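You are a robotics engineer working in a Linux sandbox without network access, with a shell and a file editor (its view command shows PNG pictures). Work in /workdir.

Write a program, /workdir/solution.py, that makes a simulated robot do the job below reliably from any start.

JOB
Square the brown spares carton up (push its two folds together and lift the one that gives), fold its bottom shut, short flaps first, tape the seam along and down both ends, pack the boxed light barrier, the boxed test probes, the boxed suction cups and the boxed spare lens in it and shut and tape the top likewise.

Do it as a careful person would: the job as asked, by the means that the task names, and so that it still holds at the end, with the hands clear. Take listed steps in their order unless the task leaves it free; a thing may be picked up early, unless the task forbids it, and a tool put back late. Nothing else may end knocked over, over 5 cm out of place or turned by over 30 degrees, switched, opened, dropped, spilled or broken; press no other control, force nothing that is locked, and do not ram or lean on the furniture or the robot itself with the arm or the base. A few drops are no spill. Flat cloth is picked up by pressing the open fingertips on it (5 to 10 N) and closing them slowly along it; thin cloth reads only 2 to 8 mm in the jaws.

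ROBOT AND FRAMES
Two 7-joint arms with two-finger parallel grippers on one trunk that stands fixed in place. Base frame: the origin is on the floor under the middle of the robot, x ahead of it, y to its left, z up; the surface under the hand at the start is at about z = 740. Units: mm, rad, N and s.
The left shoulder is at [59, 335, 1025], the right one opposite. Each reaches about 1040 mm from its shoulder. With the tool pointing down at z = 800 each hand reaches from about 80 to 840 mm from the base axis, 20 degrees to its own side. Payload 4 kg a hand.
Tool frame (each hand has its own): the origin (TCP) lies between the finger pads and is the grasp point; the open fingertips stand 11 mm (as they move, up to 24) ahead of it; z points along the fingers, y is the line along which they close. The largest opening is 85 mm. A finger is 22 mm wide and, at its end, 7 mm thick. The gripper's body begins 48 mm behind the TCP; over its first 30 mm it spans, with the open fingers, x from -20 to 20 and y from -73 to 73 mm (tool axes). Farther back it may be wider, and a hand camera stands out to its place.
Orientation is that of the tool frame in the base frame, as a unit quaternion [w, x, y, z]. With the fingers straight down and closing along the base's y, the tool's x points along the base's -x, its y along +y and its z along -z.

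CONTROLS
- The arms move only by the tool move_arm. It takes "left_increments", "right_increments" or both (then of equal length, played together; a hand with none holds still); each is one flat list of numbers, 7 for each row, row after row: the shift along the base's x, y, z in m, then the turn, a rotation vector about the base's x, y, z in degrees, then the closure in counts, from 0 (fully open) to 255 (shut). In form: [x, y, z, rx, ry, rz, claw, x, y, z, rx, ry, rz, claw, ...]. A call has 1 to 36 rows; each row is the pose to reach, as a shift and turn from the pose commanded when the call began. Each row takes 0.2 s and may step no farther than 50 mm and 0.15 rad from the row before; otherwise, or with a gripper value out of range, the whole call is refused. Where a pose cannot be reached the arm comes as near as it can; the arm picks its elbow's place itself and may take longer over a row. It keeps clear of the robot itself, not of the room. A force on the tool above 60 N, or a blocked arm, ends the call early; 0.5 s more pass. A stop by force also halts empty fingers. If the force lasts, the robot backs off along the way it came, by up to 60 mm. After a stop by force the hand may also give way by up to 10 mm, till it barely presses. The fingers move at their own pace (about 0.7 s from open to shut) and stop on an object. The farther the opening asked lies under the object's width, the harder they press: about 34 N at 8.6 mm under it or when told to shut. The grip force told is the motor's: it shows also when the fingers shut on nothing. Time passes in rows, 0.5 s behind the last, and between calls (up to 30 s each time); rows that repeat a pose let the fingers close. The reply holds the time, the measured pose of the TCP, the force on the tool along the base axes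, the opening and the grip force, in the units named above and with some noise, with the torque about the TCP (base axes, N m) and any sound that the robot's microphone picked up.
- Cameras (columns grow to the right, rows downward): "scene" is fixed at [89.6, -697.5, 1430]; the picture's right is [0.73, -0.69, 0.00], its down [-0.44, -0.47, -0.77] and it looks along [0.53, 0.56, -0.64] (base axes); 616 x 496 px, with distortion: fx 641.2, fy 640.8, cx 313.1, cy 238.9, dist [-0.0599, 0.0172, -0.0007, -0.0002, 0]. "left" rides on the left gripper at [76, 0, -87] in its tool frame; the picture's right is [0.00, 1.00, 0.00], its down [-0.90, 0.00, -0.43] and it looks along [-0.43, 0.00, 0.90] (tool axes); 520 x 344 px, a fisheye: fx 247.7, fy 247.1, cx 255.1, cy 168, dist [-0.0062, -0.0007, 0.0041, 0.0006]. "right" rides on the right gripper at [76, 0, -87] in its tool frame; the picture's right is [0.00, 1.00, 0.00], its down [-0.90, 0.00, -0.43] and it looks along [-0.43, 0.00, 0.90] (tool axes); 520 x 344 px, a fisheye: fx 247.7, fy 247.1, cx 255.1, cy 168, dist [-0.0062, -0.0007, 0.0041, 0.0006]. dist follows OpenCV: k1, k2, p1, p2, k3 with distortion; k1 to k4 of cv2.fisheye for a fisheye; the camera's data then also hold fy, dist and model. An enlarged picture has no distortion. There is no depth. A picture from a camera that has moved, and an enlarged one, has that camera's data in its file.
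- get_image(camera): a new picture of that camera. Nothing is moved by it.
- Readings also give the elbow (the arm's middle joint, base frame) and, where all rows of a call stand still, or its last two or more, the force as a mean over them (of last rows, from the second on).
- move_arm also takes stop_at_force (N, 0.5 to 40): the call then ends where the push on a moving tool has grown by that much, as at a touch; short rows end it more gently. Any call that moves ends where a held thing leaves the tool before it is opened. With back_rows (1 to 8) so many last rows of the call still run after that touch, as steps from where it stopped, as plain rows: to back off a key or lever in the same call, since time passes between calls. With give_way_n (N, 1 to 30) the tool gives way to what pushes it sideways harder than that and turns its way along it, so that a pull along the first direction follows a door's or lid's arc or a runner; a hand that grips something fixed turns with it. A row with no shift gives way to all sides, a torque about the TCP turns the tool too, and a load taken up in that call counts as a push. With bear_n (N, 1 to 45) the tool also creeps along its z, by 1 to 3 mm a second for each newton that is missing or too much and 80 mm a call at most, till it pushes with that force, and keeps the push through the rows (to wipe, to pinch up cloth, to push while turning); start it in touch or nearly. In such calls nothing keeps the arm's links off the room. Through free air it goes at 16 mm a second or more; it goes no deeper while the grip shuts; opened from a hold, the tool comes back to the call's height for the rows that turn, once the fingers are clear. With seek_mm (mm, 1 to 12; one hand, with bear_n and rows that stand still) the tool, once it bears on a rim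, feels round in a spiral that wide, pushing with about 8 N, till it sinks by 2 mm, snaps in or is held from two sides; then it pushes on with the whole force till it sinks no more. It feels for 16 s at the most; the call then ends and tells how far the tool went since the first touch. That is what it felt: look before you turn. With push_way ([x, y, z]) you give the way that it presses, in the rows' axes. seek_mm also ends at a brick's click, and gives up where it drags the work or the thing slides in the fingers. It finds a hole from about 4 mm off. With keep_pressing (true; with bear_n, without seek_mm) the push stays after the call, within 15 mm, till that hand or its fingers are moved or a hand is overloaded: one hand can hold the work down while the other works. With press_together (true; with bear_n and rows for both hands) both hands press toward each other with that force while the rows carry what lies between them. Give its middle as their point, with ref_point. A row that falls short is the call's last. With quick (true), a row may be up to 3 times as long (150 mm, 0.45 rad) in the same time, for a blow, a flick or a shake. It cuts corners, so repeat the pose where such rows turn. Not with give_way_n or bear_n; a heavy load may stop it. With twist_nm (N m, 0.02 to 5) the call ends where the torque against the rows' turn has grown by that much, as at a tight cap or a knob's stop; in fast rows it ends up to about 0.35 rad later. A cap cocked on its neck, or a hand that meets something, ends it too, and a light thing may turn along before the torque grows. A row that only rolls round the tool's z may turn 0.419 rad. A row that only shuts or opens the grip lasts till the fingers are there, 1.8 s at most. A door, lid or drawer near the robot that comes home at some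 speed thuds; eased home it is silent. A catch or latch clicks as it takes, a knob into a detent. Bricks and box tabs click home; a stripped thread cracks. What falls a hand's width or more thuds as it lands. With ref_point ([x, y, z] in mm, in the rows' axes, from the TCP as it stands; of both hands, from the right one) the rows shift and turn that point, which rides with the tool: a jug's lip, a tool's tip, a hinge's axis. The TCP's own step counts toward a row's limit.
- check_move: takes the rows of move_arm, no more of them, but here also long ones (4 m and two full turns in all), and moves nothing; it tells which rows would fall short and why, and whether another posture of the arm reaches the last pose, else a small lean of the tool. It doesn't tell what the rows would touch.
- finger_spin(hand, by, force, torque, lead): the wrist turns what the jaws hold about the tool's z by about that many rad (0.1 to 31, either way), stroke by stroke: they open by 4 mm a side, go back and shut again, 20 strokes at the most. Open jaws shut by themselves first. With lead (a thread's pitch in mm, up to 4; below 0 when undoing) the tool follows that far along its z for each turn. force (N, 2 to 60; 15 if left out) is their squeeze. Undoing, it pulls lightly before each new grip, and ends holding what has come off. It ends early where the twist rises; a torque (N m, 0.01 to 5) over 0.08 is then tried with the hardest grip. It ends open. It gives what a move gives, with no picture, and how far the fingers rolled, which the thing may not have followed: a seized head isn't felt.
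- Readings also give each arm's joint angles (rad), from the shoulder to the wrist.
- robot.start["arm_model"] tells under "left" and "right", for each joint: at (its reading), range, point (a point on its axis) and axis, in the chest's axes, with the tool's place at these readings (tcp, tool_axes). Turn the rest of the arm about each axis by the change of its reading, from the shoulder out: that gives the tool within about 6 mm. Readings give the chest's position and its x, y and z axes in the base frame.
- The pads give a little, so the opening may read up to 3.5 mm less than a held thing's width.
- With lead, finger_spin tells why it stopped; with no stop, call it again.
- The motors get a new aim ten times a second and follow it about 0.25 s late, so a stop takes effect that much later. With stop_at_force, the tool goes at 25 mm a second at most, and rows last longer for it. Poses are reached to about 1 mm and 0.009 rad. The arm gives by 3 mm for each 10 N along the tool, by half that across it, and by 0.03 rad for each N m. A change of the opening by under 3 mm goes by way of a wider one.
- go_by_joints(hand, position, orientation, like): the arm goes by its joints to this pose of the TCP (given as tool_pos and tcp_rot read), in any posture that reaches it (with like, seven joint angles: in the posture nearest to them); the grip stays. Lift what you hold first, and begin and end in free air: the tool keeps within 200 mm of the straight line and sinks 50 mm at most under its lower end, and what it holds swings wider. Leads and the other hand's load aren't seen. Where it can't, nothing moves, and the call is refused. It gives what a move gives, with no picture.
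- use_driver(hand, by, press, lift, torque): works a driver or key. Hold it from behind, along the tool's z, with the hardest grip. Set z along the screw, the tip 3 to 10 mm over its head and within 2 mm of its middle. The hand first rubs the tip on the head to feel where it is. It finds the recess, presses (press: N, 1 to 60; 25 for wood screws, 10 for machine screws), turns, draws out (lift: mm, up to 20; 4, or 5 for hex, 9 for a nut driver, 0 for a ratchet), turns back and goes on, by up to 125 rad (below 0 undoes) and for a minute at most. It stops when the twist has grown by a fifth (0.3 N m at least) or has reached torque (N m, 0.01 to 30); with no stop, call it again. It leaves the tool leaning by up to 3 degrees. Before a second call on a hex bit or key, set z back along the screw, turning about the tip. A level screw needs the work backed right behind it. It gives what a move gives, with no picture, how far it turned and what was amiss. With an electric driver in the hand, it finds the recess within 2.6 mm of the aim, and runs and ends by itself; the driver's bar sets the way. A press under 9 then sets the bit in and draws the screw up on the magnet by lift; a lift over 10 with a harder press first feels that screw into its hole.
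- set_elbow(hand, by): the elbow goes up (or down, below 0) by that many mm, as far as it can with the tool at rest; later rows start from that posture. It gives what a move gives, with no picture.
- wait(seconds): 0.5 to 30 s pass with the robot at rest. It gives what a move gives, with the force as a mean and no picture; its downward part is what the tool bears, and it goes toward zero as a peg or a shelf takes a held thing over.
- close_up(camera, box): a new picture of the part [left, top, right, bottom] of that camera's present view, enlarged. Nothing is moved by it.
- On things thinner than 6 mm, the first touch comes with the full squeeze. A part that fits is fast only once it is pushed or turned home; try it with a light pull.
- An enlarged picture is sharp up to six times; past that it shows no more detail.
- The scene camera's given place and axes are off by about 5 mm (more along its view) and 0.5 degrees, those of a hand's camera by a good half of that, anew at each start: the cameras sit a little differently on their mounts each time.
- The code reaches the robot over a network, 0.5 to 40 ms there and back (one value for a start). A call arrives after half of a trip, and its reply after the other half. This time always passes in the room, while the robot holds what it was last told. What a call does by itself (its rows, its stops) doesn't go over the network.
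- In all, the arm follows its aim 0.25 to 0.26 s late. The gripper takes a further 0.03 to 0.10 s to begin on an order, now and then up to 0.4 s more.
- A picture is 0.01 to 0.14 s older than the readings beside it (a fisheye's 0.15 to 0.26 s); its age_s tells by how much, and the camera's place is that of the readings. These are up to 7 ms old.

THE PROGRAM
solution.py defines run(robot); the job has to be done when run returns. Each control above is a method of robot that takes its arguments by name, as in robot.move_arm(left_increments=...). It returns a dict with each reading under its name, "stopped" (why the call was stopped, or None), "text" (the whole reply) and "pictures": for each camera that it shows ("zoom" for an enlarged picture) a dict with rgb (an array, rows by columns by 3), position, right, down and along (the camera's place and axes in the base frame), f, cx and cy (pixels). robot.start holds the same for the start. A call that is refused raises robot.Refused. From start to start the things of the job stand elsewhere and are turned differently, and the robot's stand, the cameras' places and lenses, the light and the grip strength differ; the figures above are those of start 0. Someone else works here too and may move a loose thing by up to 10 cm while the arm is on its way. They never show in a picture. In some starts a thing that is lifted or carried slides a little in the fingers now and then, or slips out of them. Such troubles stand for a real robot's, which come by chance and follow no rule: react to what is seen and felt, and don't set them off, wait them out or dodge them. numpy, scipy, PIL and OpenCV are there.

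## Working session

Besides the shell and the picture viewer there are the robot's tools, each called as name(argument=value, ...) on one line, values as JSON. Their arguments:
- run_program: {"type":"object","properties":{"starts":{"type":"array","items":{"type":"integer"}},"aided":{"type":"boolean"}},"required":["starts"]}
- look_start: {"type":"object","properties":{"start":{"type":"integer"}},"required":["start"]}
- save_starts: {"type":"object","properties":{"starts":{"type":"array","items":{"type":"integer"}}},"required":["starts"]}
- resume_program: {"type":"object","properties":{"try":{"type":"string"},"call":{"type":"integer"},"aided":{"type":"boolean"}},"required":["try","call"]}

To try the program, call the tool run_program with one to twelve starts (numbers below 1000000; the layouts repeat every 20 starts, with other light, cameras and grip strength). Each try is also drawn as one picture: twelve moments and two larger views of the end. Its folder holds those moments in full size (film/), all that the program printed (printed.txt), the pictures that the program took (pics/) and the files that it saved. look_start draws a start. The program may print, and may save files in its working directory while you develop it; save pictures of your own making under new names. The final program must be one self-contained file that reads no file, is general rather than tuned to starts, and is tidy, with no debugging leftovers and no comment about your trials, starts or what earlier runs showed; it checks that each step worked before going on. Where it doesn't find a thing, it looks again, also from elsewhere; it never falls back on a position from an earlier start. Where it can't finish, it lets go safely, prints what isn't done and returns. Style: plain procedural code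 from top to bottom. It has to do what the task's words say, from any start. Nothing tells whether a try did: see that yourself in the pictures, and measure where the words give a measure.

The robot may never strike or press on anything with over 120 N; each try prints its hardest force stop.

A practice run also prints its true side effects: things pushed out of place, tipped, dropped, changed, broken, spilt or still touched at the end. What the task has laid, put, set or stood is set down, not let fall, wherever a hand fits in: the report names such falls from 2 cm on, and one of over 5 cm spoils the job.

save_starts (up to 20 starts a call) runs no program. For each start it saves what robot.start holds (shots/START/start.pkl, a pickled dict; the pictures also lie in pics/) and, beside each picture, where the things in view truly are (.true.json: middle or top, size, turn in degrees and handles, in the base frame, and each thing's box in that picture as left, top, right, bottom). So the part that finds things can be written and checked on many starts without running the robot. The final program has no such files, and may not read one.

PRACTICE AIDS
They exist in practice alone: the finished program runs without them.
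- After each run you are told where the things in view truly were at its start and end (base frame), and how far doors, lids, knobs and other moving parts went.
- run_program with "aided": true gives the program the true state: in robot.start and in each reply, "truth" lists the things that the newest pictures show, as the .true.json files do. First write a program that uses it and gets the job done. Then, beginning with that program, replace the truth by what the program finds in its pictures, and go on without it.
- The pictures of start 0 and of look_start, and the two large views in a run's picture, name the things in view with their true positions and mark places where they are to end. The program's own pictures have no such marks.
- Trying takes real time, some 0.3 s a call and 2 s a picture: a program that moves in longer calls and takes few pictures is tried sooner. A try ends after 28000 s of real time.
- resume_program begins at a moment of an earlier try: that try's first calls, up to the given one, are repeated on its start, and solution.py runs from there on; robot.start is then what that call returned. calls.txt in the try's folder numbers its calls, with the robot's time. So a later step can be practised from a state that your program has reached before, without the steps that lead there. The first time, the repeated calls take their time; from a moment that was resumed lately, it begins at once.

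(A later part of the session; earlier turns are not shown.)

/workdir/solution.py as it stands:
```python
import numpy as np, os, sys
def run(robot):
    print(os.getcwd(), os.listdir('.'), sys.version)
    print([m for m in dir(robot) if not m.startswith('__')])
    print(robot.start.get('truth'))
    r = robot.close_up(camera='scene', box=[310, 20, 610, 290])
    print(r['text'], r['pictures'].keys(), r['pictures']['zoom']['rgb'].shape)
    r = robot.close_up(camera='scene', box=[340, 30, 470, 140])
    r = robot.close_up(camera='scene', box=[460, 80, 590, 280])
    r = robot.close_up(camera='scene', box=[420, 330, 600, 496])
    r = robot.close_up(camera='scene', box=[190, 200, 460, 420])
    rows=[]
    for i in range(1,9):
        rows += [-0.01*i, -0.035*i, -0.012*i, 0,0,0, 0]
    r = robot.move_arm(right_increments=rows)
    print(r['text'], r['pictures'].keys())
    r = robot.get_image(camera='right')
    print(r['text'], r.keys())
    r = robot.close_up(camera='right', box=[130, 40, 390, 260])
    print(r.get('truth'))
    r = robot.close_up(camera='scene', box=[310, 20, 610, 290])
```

run_program(starts=[0], aided=true)

```text
start 0: the program ran to its end; ended at 2 s after 9 calls; force stops 0; side effects: none; picture: runs/003_start0/film.png
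truly, at the start (base frame, mm): brown spares carton middle [565.0, -147.0, 742.0], turned -108.0 degrees; boxed light barrier middle [499.0, 59.0, 756.0], turned -104.0 degrees; brown spares carton inside top [523.0, -133.0, 813.0], turned -108.0 degrees; boxed test probes middle [384.0, -52.0, 753.0], turned -72.0 degrees; boxed suction cups middle [584.0, 58.0, 757.0], turned 76.0 degrees; boxed spare lens middle [705.0, 103.0, 760.0], turned -151.0 degrees; cream tape roll middle [430.0, 310.0, 764.0], turned -90.0 degrees; brown spares carton back bottom flap middle [439.0, -253.0, 751.0], turned to 0.0 degrees (shut 90.0, open 0.0); brown spares carton back wall middle [521.0, -280.0, 751.0], turned to 178.0 degrees (shut 90.0, open 0.0); brown spares carton right bottom flap middle [434.0, -283.0, 744.0], turned to -0.0 degrees (shut 90.0, open 0.0); brown spares carton right wall middle [512.0, -309.0, 744.0], turned to 2.0 degrees (shut 90.0, open 0.0); cream tape roll middle [700.0, 300.0, 764.0], turned -90.0 degrees; brown spares carton back top flap middle [603.0, -307.0, 751.0], turned to 0.0 degrees (shut 90.0, open 0.0); brown spares carton front bottom flap middle [483.0, -120.0, 742.0], turned to 0.0 degrees (shut 90.0, open 0.0); brown spares carton left bottom flap middle [496.0, -93.0, 748.0], turned to 0.0 degrees (shut 90.0, open 0.0); brown spares carton left wall middle [574.0, -118.0, 748.0], turned to 2.0 degrees (shut 90.0, open 0.0)
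truly, at the end (base frame, mm): brown spares carton middle [565.0, -147.0, 742.0], turned -108.0 degrees; boxed light barrier middle [499.0, 59.0, 756.0], turned -104.0 degrees; brown spares carton inside top [523.0, -133.0, 813.0], turned -108.0 degrees; boxed test probes middle [384.0, -52.0, 753.0], turned -72.0 degrees; boxed suction cups middle [584.0, 58.0, 757.0], turned 76.0 degrees; boxed spare lens middle [705.0, 103.0, 760.0], turned -151.0 degrees; red tape gun middle [539.0, -516.0, 769.0], turned 10.0 degrees; brown tape roll middle [460.0, -710.0, 764.0], turned -90.0 degrees; cream tape roll middle [430.0, 310.0, 764.0], turned -90.0 degrees; brown spares carton right wall middle [512.0, -309.0, 744.0], turned to 2.0 degrees (shut 90.0, open 0.0); brown spares carton right bottom flap middle [434.0, -283.0, 744.0], turned to -0.0 degrees (shut 90.0, open 0.0); cream tape roll middle [700.0, 300.0, 764.0], turned -90.0 degrees; brown spares carton back wall middle [521.0, -280.0, 751.0], turned to 178.0 degrees (shut 90.0, open 0.0); brown spares carton right top flap middle [590.0, -334.0, 744.0], turned to -0.0 degrees (shut 90.0, open 0.0); brown spares carton back bottom flap middle [439.0, -253.0, 751.0], turned to 0.0 degrees (shut 90.0, open 0.0); brown spares carton back top flap middle [603.0, -307.0, 751.0], turned to 0.0 degrees (shut 90.0, open 0.0)
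truly, parts that move: brown spares carton back bottom flap turns from 90 (shut) to 0 (open) degrees: 0 at the start, 0 to 0 on the way, 0 at the end; brown spares carton back wall turns from 90 (shut) to 0 (open) degrees: 178 at the start, 178 to 178 on the way, 178 at the end; brown spares carton right bottom flap turns from 90 (shut) to 0 (open) degrees: -0 at the start, -0 to -0 on the way, -0 at the end; brown spares carton right wall turns from 90 (shut) to 0 (open) degrees: 2 at the start, 2 to 2 on the way, 2 at the end; brown spares carton back top flap turns from 90 (shut) to 0 (open) degrees: 0 at the start, 0 to 0 on the way, 0 at the end; brown spares carton front bottom flap turns from 90 (shut) to 0 (open) degrees: 0 at the start, 0 to 0 on the way, 0 at the end; brown spares carton left bottom flap turns from 90 (shut) to 0 (open) degrees: 0 at the start, 0 to 0 on the way, 0 at the end; brown spares carton left wall turns from 90 (shut) to 0 (open) degrees: 2 at the start, 2 to 2 on the way, 2 at the end
pares carton inside', 'top': [523.0, -133.0, 813.0], 'size': [188.0, 128.0], 'yaw': -108.0}, {'name': 'boxed test probes', 'centre': [384.0, -52.0, 753.0], 'size': [70.0, 42.0, 26.0], 'yaw': -72.0, 'tilt': 0, 'foot_top_z': [740.0, 766.0]}, {'name': 'boxed suction cups', 'centre': [584.0, 58.0, 757.0], 'size': [80.0, 40.0, 34.0], 'yaw': 76.0, 'tilt': 0, 'foot_top_z': [740.0, 774.0]}, {'name': 'boxed spare lens', 'centre': [705.0, 103.0, 760.0], 'size': [48.0, 66.0, 40.0], 'yaw': -151.0, 'tilt': 0, 'foot_top_z': [740.0, 780.0]}, {'name': 'red tape gun', 'centre': [539.0, -516.0, 769.0], 'size': [307.0, 125.0, 58.0], 'yaw': 10.0, 'tilt': 0, 'foot_top_z': [740.0, 798.0], 'handles': [[450.0, -549.0, 769.0]]}, {'name': 'brown tape roll', 'centre': [460.0, -710.0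, 764.0], 'size': [108.0, 108.0, 48.0], 'yaw': -90.0, 'tilt': 0, 'foot_top_z': [740.0, 788.0]}, {'name': 'cream tape roll', 'centre': [430.0, 310.0, 764.0], 'size': [108.0, 108.0, 48.0], 'yaw': -90.0, 'tilt': 0, 'foot_top_z': [740.0, 788.0]}, {'name': 'brown spares carton right wall', 'centre': [512.0, -309.0, 744.0], 'moves': 'turns', 'axis': [-0.95, 0.31, 0.0], 'pivot': [534.0, -242.0, 743.0], 'now': 2.0, 'shut_open': [90.0, 0.0]}, {'name': 'brown spares carton right bottom flap', 'centre': [434.0, -283.0, 744.0], 'handles': [[415.0, -253.0, 743.0]], 'moves': 'turns', 'axis': [0.31, 0.95, -0.03], 'pivot': [468.0, -294.0, 744.0], 'now': -0.0, 'shut_open': [90.0, 0.0]}, {'name': 'cream tape roll', 'centre': [700.0, 300.0, 764.0], 'size': [108.0, 108.0, 48.0], 'yaw': -90.0, 'tilt': 0, 'foot_top_z': [740.0, 788.0]}, {'name': 'brown spares carton back wall', 'centre': [521.0, -280.0, 751.0], 'moves': 'turns', 'axis': [-0.95, 0.31, 0.0], 'pivot': [490.0, -375.0, 749.0], 'now': 178.0, 'shut_open': [90.0, 0.0]}, {'name': 'brown spares carton right top flap', 'centre': [590.0, -334.0, 744.0], 'handles': [[616.0, -343.0, 744.0]], 'moves': 'turns', 'axis': [-0.31, -0.95, 0.03], 'pivot': [556.0, -323.0, 744.0], 'now': -0.0, 'shut_open': [90.0, 0.0]}, {'name': 'brown spares carton back bottom flap', 'centre': [439.0, -253.0, 751.0], 'handles': [[403.0, -275.0, 751.0]], 'moves': 'turns', 'axis': [-0.31, -0.95, 0.0], 'pivot': [473.0, -264.0, 751.0], 'now': 0.0, 'shut_open': [90.0, 0.0]}, {'name': 'brown spares carton back top flap', 'centre': [603.0, -307.0, 751.0], 'handles': [[629.0, -315.0, 751.0]], 'moves': 'turns', 'axis': [0.31, 0.95, 0.0], 'pivot': [570.0, -296.0, 751.0], 'now': 0.0, 'shut_open': [90.0, 0.0]}]
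```

```bash
cd /workdir; ls -R runs/003_start0; cat runs/003_start0/calls.txt; cut -c1-600 runs/003_start0/printed.txt
```

```text
runs/003_start0:
calls.txt
film
film.png
pics
printed.txt
solution.py

runs/003_start0/film:
00_0s.png
01_0s.png
02_0s.png
03_0s.png
04_0s.png
05_0s.png
06_2s.png
07_2s.png
08_2s.png
09_2s.png
10_2s.png
11_2s.png

runs/003_start0/pics:
000_left.json
000_left.png
000_right.json
000_right.png
000_scene.json
000_scene.png
001_zoom.json
001_zoom.png
002_zoom.json
002_zoom.png
003_zoom.json
003_zoom.png
004_zoom.json
004_zoom.png
005_zoom.json
005_zoom.png
007_right.json
007_right.png
008_zoom.json
008_zoom.png
009_zoom.json
009_zoom.png
1 0.0 s close_up
2 0.1 s close_up
3 0.1 s close_up
4 0.1 s close_up
5 0.1 s close_up
6 2.3 s move_arm
7 2.3 s get_image
8 2.3 s close_up
9 2.3 s close_up
/workdir/runs/003_start0 ['.link', 'solution.py', 'printed.txt', 'pics'] 3.13.15 (main, Aug  5 2026, 12:25:43) [GCC 15.3.0]
['Refused', '_answer', '_n', 'start']
[{'name': 'brown spares carton', 'centre': [565.0, -147.0, 742.0], 'size': [200.0, 101.0, 4.0], 'yaw': -108.0, 'tilt': 0, 'foot_top_z': [740.0, 743.0]}, {'name': 'boxed light barrier', 'centre': [499.0, 59.0, 756.0], 'size': [90.0, 46.0, 32.0], 'yaw': -104.0, 'tilt': 0, 'foot_top_z': [740.0, 772.0]}, {'name': 'brown spares carton inside', 'top': [523.0, -133.0, 813.0], 'size': [188.0, 128.0], 'yaw': -108.0}, {'name': 'boxed test probes', 'centre': [384.0, -52.0, 753.0], 'size': [70.0, 42.0, 26.0], 'yaw': -72.0, 'tilt': 0, 'foot_top_z': [740.0, 766.0]}, {'name': 'boxed suction cups', 'centre': 
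1.82 times; it has an f, cx and cy of its own dict_keys(['zoom']) (500, 616, 3)
clock: 2.3
left_tool_pos: [518.8, 160.9, 983.9]
left_tcp_rot: [0.0, 0.0, 1.0, 0.0]
left_wrist_force: [-0.7, 0.2, 0.3]
left_moment: [0.01, 0.0, -0.01]
left_grip_width: 85.4
left_gripper_force: 0.1
left_joint angles: [-0.141, 0.623, -0.86, 1.415, 0.475, 1.318, 2.398]
left_elbow: [298.0, 374.4, 1370.2]
right_tool_pos: [407.8, -517.6, 942.7]
right_tcp_rot: [0.002, 0.0, 1.0, 0.003]
right_wrist_force: [-0.7, 0.7, 1.2]
right_moment: [-0.02, -0.01, -0.01]
right_grip_width: 85.0
right_gripper_force: 0.1
right_joint angles: [-1.323, 0.726, -1.365, 1.805, 0.747, 1.257, 2.892]
right_elbow: [116.1, -599.1, 1345.6]
right joints allow a turn about the tool's z of: [6.283, -0.698]
chest position: [-0.3, -0.2, 1024.9]
chest axes: [[1.0, -0.0001, 0.0], [0.0001, 1.0, 0.0], [0.0, 0.0, 1.0]] dict_keys([])
taken dict_keys(['stopped', 'text', 'taken', 'truth', 'pictures'])
[{'name': 'brown spares carton', 'centre': [565.0, -147.0, 742.0], 'size': [200.0, 101.0, 4.0], 'yaw': -108.0, 'tilt': 0, 'foot_top_z': [740.0, 743.0]}, {'name': 'boxed light barrier', 'centre': [499.0, 59.0, 756.0], 'size': [90.0, 46.0, 32.0], 'yaw': -104.0, 'tilt': 0, 'foot_top_z': [740.0, 772.0]}, {'name': 'brown spares carton inside', 'top': [523.0, -133.0, 813.0], 'size': [188.0, 128.0], 'yaw': -108.0}, {'name': 'boxed test probes', 'centre': [384.0, -52.0, 753.0], 'size': [70.0, 42.0, 26.0], 'yaw': -72.0, 'tilt': 0, 'foot_top_z': [740.0, 766.0]}, {'name': 'boxed suction cups', 'centre': 
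```

View /workdir/runs/003_start0/pics/009_zoom.png

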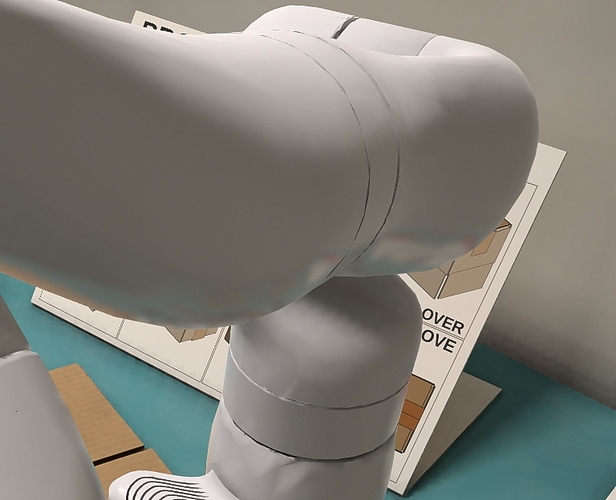

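View /workdir/runs/003_start0/pics/004_zoom.png

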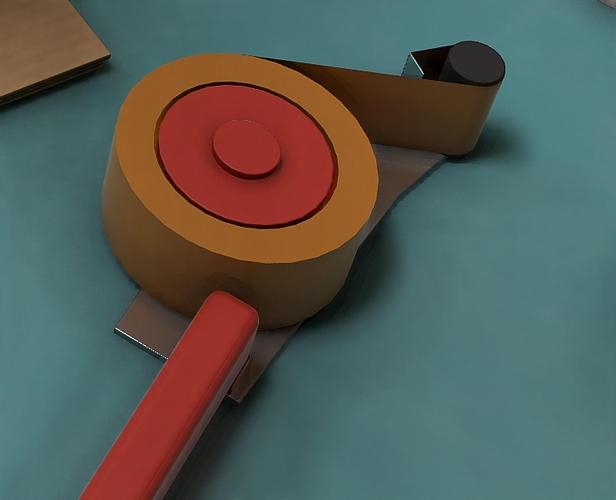

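View /workdir/runs/003_start0/pics/008_zoom.png

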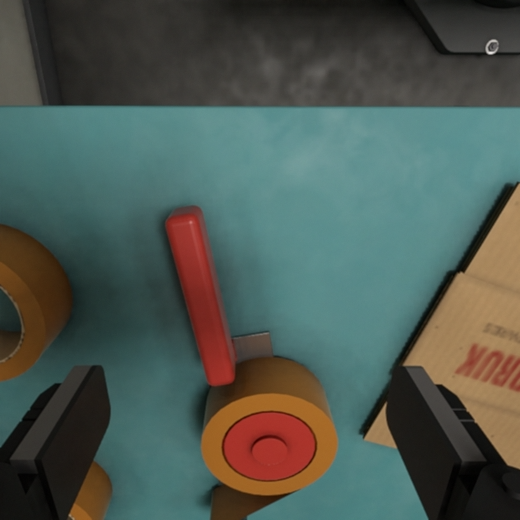

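View /workdir/runs/003_start0/pics/005_zoom.png

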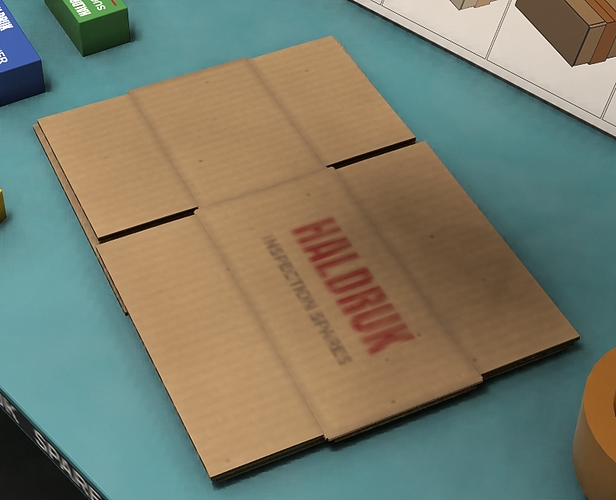

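View /workdir/runs/003_start0/film.png

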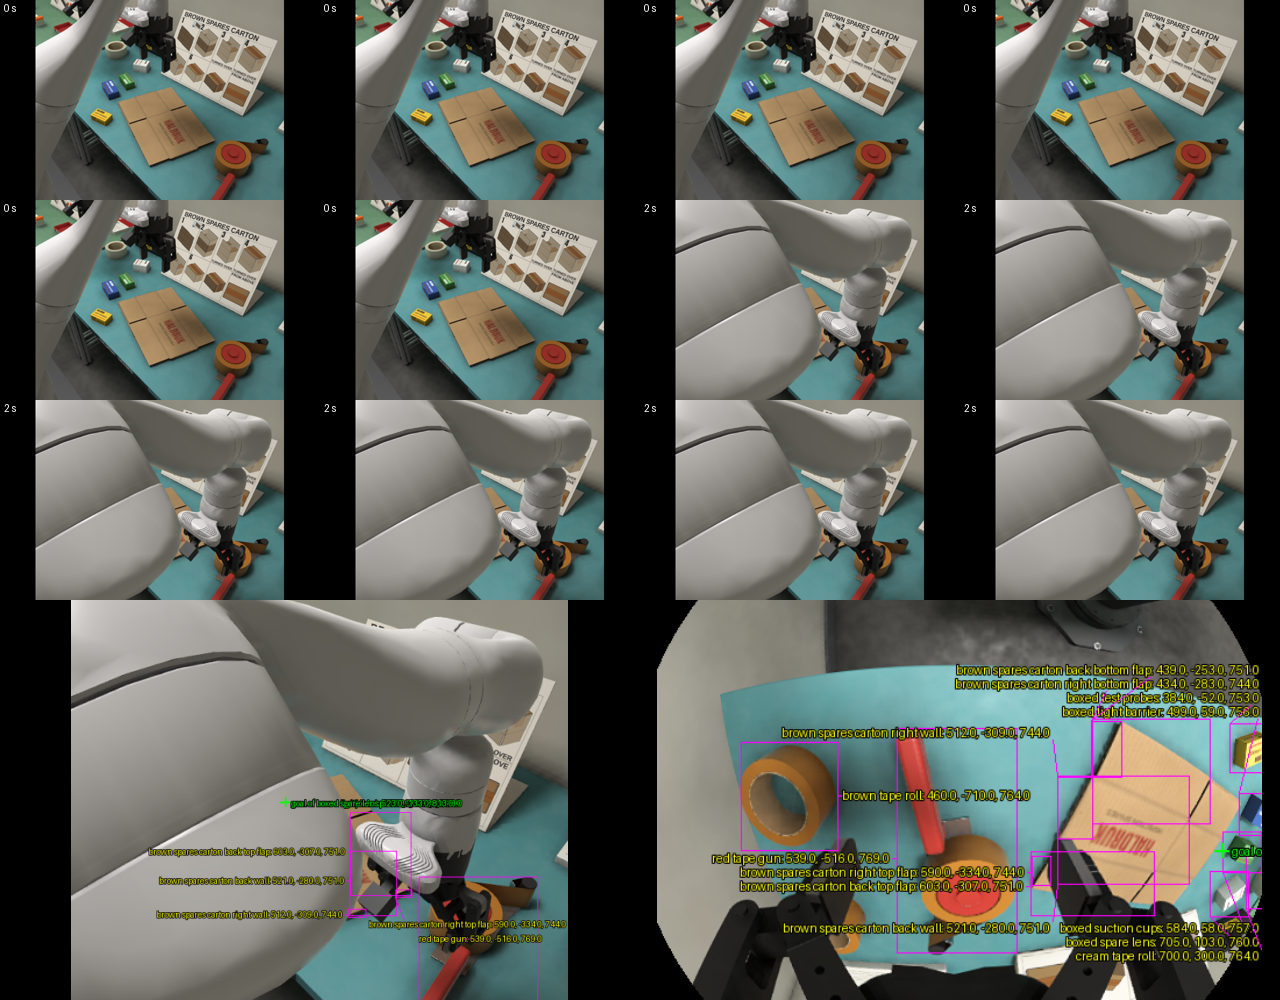

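```bash
mkdir -p /workdir/src && cd /workdir/src && cat > dev0.py <<'EOF'
import numpy as np, pickle
from scipy.spatial.transform import Rotation as Rot
np.set_printoptions(precision=1, suppress=True, linewidth=200)
A = lambda *a: np.array(a, float)
def unit(v): v=np.asarray(v,float); return v/np.linalg.norm(v)
def quat2R(q): return Rot.from_quat([q[1],q[2],q[3],q[0]]).as_matrix()
def R2quat(R):
    q=Rot.from_matrix(R).as_quat(); return [float(q[3]),float(q[0]),float(q[1]),float(q[2])]
def rot(axis,deg): return Rot.from_rotvec(unit(axis)*np.radians(deg)).as_matrix()
def frame(z,y):
    z=unit(z); y=np.asarray(y,float); y=unit(y-z*(y@z)); return np.c_[np.cross(y,z),y,z]
def frame_x(z,x):
    z=unit(z); x=np.asarray(x,float); x=unit(x-z*(x@z)); return np.c_[x,np.cross(z,x),z]
DOWN=frame([0,0,-1],[0,1,0])
X,Y,Z=np.eye(3)
class S: pass
def init(robot):
    S.robot=robot; S.r=robot.start; S.cmd={}; S.claw={}
    for h in ('left','right'):
        S.cmd[h]=(np.array(S.r[h+'_tool_pos']),quat2R(S.r[h+'_tcp_rot']))
        w=S.r[h+'_grip_width']
        S.claw[h]=255 if S.r[h+'_gripper_force']>5 else int(np.clip(round((85-w)*3),0,255))
def pose(h): return np.array(S.r[h+'_tool_pos']),quat2R(S.r[h+'_tcp_rot'])
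def force(h): return np.array(S.r[h+'_wrist_force'])
def show(tag=''):
    r=S.r
    print(tag,'t',r.get('clock'),'stopped',r['stopped'])
    for h in ('left','right'):
        print('  ',h,r[h+'_tool_pos'],'F',r[h+'_wrist_force'],'M',r[h+'_moment'],'w',r[h+'_grip_width'],r[h+'_gripper_force'],'q',r[h+'_joint angles'])
    for l in r['text'].split('\n'):
        k=l.split(':')[0]
        if not (k.startswith(('left_','right_','chest','clock')) or 'joints allow' in k): print('   >',l)
def interp(a,b,step=45,rstep=0.14,n=None):
    rv=Rot.from_matrix(b[1]@a[1].T).as_rotvec()
    if n is None: n=int(max(1,np.ceil(np.linalg.norm(b[0]-a[0])/step),np.ceil(np.linalg.norm(rv)/rstep)))
    return [(a[0]+(b[0]-a[0])*k/n,Rot.from_rotvec(rv*k/n).as_matrix()@a[1]) for k in range(1,n+1)]
def play(paths,claws=None,**kw):
    "paths: hand -> list of (p,R) or (p,R,claw)"
    n=max(len(p) for p in paths.values())
    paths={h:list(p)+[p[-1]]*(n-len(p)) for h,p in paths.items()}
    for i in range(0,n,36):
        args={}
        for h,p in paths.items():
            p0,R0=S.cmd[h]; rows=[]
            for w in p[i:i+36]:
                if len(w)>2: S.claw[h]=int(w[2])
                rows+=[*((w[0]-p0)/1000),*np.degrees(Rot.from_matrix(w[1]@R0.T).as_rotvec()),S.claw[h]]
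            args[h+'_increments']=[float(v) for v in rows]
        S.r=S.robot.move_arm(**args,**kw)
        for h,p in paths.items():
            w=p[min(i+36,n)-1]; S.cmd[h]=(np.array(w[0],float),w[1])
            if S.r['stopped'] or kw.get('bear_n') or kw.get('give_way_n'):
                S.cmd[h]=pose(h)
        if S.r['stopped']: show('STOP'); break
    return S.r
def go(h,p=None,R=None,claw=None,step=45,rstep=0.14,**kw):
    a=S.cmd[h]; b=(a[0] if p is None else np.array(p,float),a[1] if R is None else R)
    if claw is not None: S.claw[h]=claw
    return play({h:interp(a,b,step,rstep)},**kw)
def go2(l,r,step=45,rstep=0.14,**kw):
    n=max(len(interp(S.cmd['left'],l,step,rstep)),len(interp(S.cmd['right'],r,step,rstep)))
    return play({'left':interp(S.cmd['left'],l,n=n),'right':interp(S.cmd['right'],r,n=n)},**kw)
def grip(h,claw,**kw):
    S.claw[h]=claw
    return play({h:[S.cmd[h]]},**kw)
def joints(h,p,R,like=None):
    kw={} if like is None else {'like':[float(v) for v in like]}
    S.r=S.robot.go_by_joints(hand=h,position=[float(v) for v in p],orientation=R2quat(R),**kw)
    S.cmd[h]=(np.array(p,float),R)
    return S.r
CAMP=A(76,0,-87); CAMR=np.c_[A(0,1,0),A(-.9022,0,-.4313),A(-.4313,0,.9022)]
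def campose(eye,at,right):
    al=unit(np.array(at,float)-eye); right=np.array(right,float); rt=unit(right-al*(right@al))
    R=np.c_[rt,np.cross(al,rt),al]@CAMR.T
    return np.array(eye,float)-R@CAMP,R
def pic(cam,box=None):
    r=S.robot.get_image(camera=cam) if box is None else S.robot.close_up(camera=cam,box=[int(v) for v in box])
    S.truth=r.get('truth')
    return list(r['pictures'].values())[0]
def truth(*keys):
    for t in S.truth or []:
        if any(k in t['name'] for k in keys): print('    T',{k:v for k,v in t.items() if k not in('moves','shut_open')})
EOF
cat > /workdir/mk.sh <<'EOF'
#!/bin/bash
# usage: mk.sh file...   -> concatenates into solution.py
cd /workdir/src; cat "$@" > ../solution.py; python3 -m py_compile ../solution.py
EOF
chmod +x /workdir/mk.sh
cat > e1.py <<'EOF'
def run(robot):
    init(robot)
    go('left',[400,300,1050])
    # card
    p,R=campose(A(560,-270,1020),A(810,-270,880),A(0,1,0))
    print(p,R)
    go('right',p,R); show()
    pic('right'); pic('right',[100,20,420,240])
    pic('right',[100,20,260,130]);pic('right',[260,20,420,130]);pic('right',[100,110,260,240]);pic('right',[260,110,420,240])
    # gun
    go('right',[500,-520,950],DOWN)
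    p,R=campose(A(560,-516,1050),A(560,-516,769),A(0,1,0))
    go('right',p,R); show()
    pic('right'); pic('right',[135,30,375,300])
    p,R=campose(A(660,-500,950),A(660,-500,769),A(0,1,0))
    go('right',p,R); show()
    pic('right'); pic('right',[195,110,315,230])
    p,R=campose(A(640,-360,880),A(670,-500,769),A(-1,0,0))
    go('right',[640,-450,950],R)
    go('right',p,R); show()
    pic('right'); pic('right',[175,90,335,230])
    go('right',[640,-500,980],DOWN)
    p,R=campose(A(640,-650,900),A(650,-500,769),A(1,0,0))
    go('right',[640,-550,980],R)
    go('right',p,R); show()
    pic('right'); pic('right',[175,90,335,230])
EOF
/workdir/mk.sh dev0.py e1.py
```

```text
(no output)
```

run_program(starts=[0])

```text
start 0: the program ran to its end; ended at 15 s after 24 calls; force stops 1, the hardest at 60 N; side effects: none; picture: runs/004_start0/film.png
truly, at the start (base frame, mm): brown spares carton middle [565.0, -147.0, 742.0], turned -108.0 degrees; boxed light barrier middle [499.0, 59.0, 756.0], turned -104.0 degrees; brown spares carton inside top [523.0, -133.0, 813.0], turned -108.0 degrees; boxed test probes middle [384.0, -52.0, 753.0], turned -72.0 degrees; boxed suction cups middle [584.0, 58.0, 757.0], turned 76.0 degrees; boxed spare lens middle [705.0, 103.0, 760.0], turned -151.0 degrees; cream tape roll middle [430.0, 310.0, 764.0], turned -90.0 degrees; brown spares carton back bottom flap middle [439.0, -253.0, 751.0], turned to 0.0 degrees (shut 90.0, open 0.0); brown spares carton back wall middle [521.0, -280.0, 751.0], turned to 178.0 degrees (shut 90.0, open 0.0); brown spares carton right bottom flap middle [434.0, -283.0, 744.0], turned to -0.0 degrees (shut 90.0, open 0.0); brown spares carton right wall middle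 [512.0, -309.0, 744.0], turned to 2.0 degrees (shut 90.0, open 0.0); cream tape roll middle [700.0, 300.0, 764.0], turned -90.0 degrees; brown spares carton back top flap middle [603.0, -307.0, 751.0], turned to 0.0 degrees (shut 90.0, open 0.0); brown spares carton front bottom flap middle [483.0, -120.0, 742.0], turned to 0.0 degrees (shut 90.0, open 0.0); brown spares carton left bottom flap middle [496.0, -93.0, 748.0], turned to 0.0 degrees (shut 90.0, open 0.0); brown spares carton left wall middle [574.0, -118.0, 748.0], turned to 2.0 degrees (shut 90.0, open 0.0)
truly, at the end (base frame, mm): brown spares carton middle [565.0, -147.0, 742.0], turned -108.0 degrees; boxed light barrier middle [499.0, 59.0, 756.0], turned -104.0 degrees; brown spares carton inside top [523.0, -133.0, 813.0], turned -108.0 degrees; boxed test probes middle [384.0, -52.0, 753.0], turned -72.0 degrees; boxed suction cups middle [584.0, 58.0, 757.0], turned 76.0 degrees; boxed spare lens middle [705.0, 103.0, 760.0], turned -151.0 degrees; red tape gun middle [546.0, -514.0, 769.0], turned 10.0 degrees; brown tape roll middle [680.0, -710.0, 764.0], turned -90.0 degrees; brown spares carton right top flap middle [590.0, -334.0, 744.0], turned to -0.0 degrees (shut 90.0, open 0.0); brown tape roll middle [460.0, -710.0, 764.0], turned -90.0 degrees; brown spares carton back top flap middle [603.0, -307.0, 751.0], turned to 0.0 degrees (shut 90.0, open 0.0); price list book middle [900.0, -630.0, 748.0], turned -85.0 degrees; brown spares carton right wall middle [512.0, -309.0, 744.0], turned to 2.0 degrees (shut 90.0, open 0.0); cream tape roll middle [430.0, 310.0, 764.0], turned -90.0 degrees; brown spares carton back wall middle [521.0, -280.0, 751.0], turned to 178.0 degrees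 (shut 90.0, open 0.0); brown spares carton right bottom flap middle [434.0, -283.0, 744.0], turned to -0.0 degrees (shut 90.0, open 0.0)
truly, parts that move: brown spares carton back bottom flap turns from 90 (shut) to 0 (open) degrees: 0 at the start, 0 to 0 on the way, 0 at the end; brown spares carton back wall turns from 90 (shut) to 0 (open) degrees: 178 at the start, 178 to 178 on the way, 178 at the end; brown spares carton right bottom flap turns from 90 (shut) to 0 (open) degrees: -0 at the start, -0 to -0 on the way, -0 at the end; brown spares carton right wall turns from 90 (shut) to 0 (open) degrees: 2 at the start, 2 to 2 on the way, 2 at the end; brown spares carton back top flap turns from 90 (shut) to 0 (open) degrees: 0 at the start, 0 to 0 on the way, 0 at the end; brown spares carton front bottom flap turns from 90 (shut) to 0 (open) degrees: 0 at the start, 0 to 0 on the way, 0 at the end; brown spares carton left bottom flap turns from 90 (shut) to 0 (open) degrees: 0 at the start, 0 to 0 on the way, 0 at the end; brown spares carton left wall turns from 90 (shut) to 0 (open) degrees: 2 at the start, 2 to 2 on the way, 2 at the end
 F [0.3, 0.6, 0.1] M [0.0, 0.01, 0.05] w 85.4 0.1 q [-0.785, 0.204, -1.037, 1.724, 0.182, 1.316, 2.852]
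   right [578.5, -515.8, 939.6] F [0.7, -0.4, -0.4] M [0.0, -0.04, -0.01] w 85.0 0.0 q [-0.552, 1.178, -1.199, 0.667, 1.012, 2.051, 3.063]
   > right hand out of reach, approached as far as the arm can: row 4 (row 4: joint 6, 7 at its end (1 is at the shoulder); short by 12.0 mm and 0.052 rad)
 t 7.5 stopped None
   left [401.0, 299.4, 1050.0] F [-0.8, 0.1, 0.2] M [-0.03, 0.02, 0.01] w 85.4 0.0 q [-0.785, 0.206, -1.037, 1.724, 0.182, 1.316, 2.852]
   right [586.8, -513.8, 930.1] F [-0.6, -0.6, -0.2] M [0.02, 0.04, 0.0] w 85.0 0.1 q [-0.536, 1.203, -1.225, 0.648, 1.054, 2.049, 3.058]
   > right hand out of reach, approached as far as the arm can: row 1 (row 1: joint 6, 7 at its end (1 is at the shoulder); short by 22.0 mm and 0.0 rad)
STOP t 10.0 stopped stopped in row 4 (right hand): the force on the tool passed its limit at 60 N (the readings are from after the stop); the commanded pose is now the measured one
   left [401.0, 299.5, 1050.0] F [0.0, -0.1, 0.5] M [0.04, 0.04, 0.0] w 85.4 0.0 q [-0.785, 0.206, -1.037, 1.724, 0.182, 1.316, 2.852]
   right [607.4, -491.1, 804.6] F [-1.4, 0.9, 3.8] M [-0.13, -0.02, -0.1] w 85.4 1.3 q [-0.51, 1.344, -1.15, 0.785, 1.098, 1.82, 2.922]
   > stops so far: 1, the hardest at 60 N
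   > stopped in row 4 (right hand): the force on the tool passed its limit at 60 N (the readings are from after the stop); the commanded pose is now the measured one
 t 10.0 stopped stopped in row 4 (right hand): the force on the tool passed its limit at 60 N (the readings are from after the stop); the commanded pose is now the measured one
   left [401.0, 299.5, 1050.0] F [0.0, -0.1, 0.5] M [0.04, 0.04, 0.0] w 85.4 0.0 q [-0.785, 0.206, -1.037, 1.724, 0.182, 1.316, 2.852]
   right [607.4, -491.1, 804.6] F [-1.4, 0.9, 3.8] M [-0.13, -0.02, -0.1] w 85.4 1.3 q [-0.51, 1.344, -1.15, 0.785, 1.098, 1.82, 2.922]
   > stops so far: 1, the hardest at 60 N
   > stopped in row 4 (right hand): the force on the tool passed its limit at 60 N (the readings are from after the stop); the commanded pose is now the measured one
 t 14.8 stopped None
   left [400.9, 299.5, 1050.1] F [-0.7, 0.2, -0.5] M [0.02, 0.0, 0.0] w 85.4 0.1 q [-0.785, 0.204, -1.037, 1.724, 0.182, 1.316, 2.852]
   right [646.1, -548.3, 802.1] F [1.0, 0.8, -1.3] M [-0.01, 0.03, 0.03] w 85.3 0.1 q [-0.607, 1.347, -0.901, 0.508, 0.644, 1.696, 3.061]
   > stops so far: 1, the hardest at 60 N
```

```bash
cd /workdir; cat > mont.py <<'EOF'
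#!/usr/bin/env python3
# usage: mont.py out cols scale files...
import sys,os
from PIL import Image, ImageDraw
out,cols,sc=sys.argv[1],int(sys.argv[2]),float(sys.argv[3]); fs=sys.argv[4:]
ims=[Image.open(f).convert('RGB') for f in fs]
ims=[i.resize((int(i.width*sc),int(i.height*sc)),Image.LANCZOS) for i in ims]
w=max(i.width for i in ims);h=max(i.height for i in ims)
W=Image.new('RGB',(w*cols,h*((len(ims)+cols-1)//cols)))
for k,i in enumerate(ims):
    ImageDraw.Draw(i).text((3,3),os.path.basename(fs[k])[:-4],fill=(255,255,0))
    W.paste(i,((k%cols)*w,(k//cols)*h))
W.save(out)
EOF
chmod +x mont.py; cd runs/004_start0; head -20 printed.txt; ls pics/*.png; ../../mont.py ../../v/a.png 3 1 pics/00[3-8]*.png;  ../../mont.py ../../v/b.png 3 1 pics/01[0-9]*zoom.png pics/02*zoom.png
```

```text
[ 672.3 -270.   992.7] [[-0.8  0.   0.6]
 [ 0.   1.   0. ]
 [-0.6  0.  -0.8]]
 t 3.1 stopped None
   left [400.6, 299.8, 1050.4] F [-0.5, -0.4, -0.1] M [0.0, 0.04, -0.01] w 85.4 0.0 q [-0.785, 0.204, -1.037, 1.724, 0.182, 1.316, 2.852]
   right [671.5, -268.9, 992.7] F [0.3, 0.0, -0.1] M [-0.02, 0.02, 0.01] w 85.0 0.1 q [-0.426, 0.571, -0.871, 1.679, 1.018, 0.663, 2.211]
 t 6.8 stopped None
   left [400.8, 299.8, 1050.4] F [0.3, 0.6, 0.1] M [0.0, 0.01, 0.05] w 85.4 0.1 q [-0.785, 0.204, -1.037, 1.724, 0.182, 1.316, 2.852]
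   right [578.5, -515.8, 939.6] F [0.7, -0.4, -0.4] M [0.0, -0.04, -0.01] w 85.0 0.0 q [-0.552, 1.178, -1.199, 0.667, 1.012, 2.051, 3.063]
   > right hand out of reach, approached as far as the arm can: row 4 (row 4: joint 6, 7 at its end (1 is at the shoulder); short by 12.0 mm and 0.052 rad)
 t 7.5 stopped None
   left [401.0, 299.4, 1050.0] F [-0.8, 0.1, 0.2] M [-0.03, 0.02, 0.01] w 85.4 0.0 q [-0.785, 0.206, -1.037, 1.724, 0.182, 1.316, 2.852]
   right [586.8, -513.8, 930.1] F [-0.6, -0.6, -0.2] M [0.02, 0.04, 0.0] w 85.0 0.1 q [-0.536, 1.203, -1.225, 0.648, 1.054, 2.049, 3.058]
   > right hand out of reach, approached as far as the arm can: row 1 (row 1: joint 6, 7 at its end (1 is at the shoulder); short by 22.0 mm and 0.0 rad)
STOP t 10.0 stopped stopped in row 4 (right hand): the force on the tool passed its limit at 60 N (the readings are from after the stop); the commanded pose is now the measured one
   left [401.0, 299.5, 1050.0] F [0.0, -0.1, 0.5] M [0.04, 0.04, 0.0] w 85.4 0.0 q [-0.785, 0.206, -1.037, 1.724, 0.182, 1.316, 2.852]
   right [607.4, -491.1, 804.6] F [-1.4, 0.9, 3.8] M [-0.13, -0.02, -0.1] w 85.4 1.3 q [-0.51, 1.344, -1.15, 0.785, 1.098, 1.82, 2.922]
   > stops so far: 1, the hardest at 60 N
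   > stopped in row 4 (right hand): the force on the tool passed its limit at 60 N (the readings are from after the stop); the commanded pose is now the measured one
 t 10.0 stopped stopped in row 4 (right hand): the force on the tool passed its limit at 60 N (the readings are from after the stop); the commanded pose is now the measured one
pics/000_left.png
pics/000_right.png
pics/000_scene.png
pics/003_right.png
pics/004_zoom.png
pics/005_zoom.png
pics/006_zoom.png
pics/007_zoom.png
pics/008_zoom.png
pics/012_right.png
pics/013_zoom.png
pics/015_right.png
pics/016_zoom.png
pics/019_right.png
pics/020_zoom.png
pics/025_right.png
pics/026_zoom.png
```

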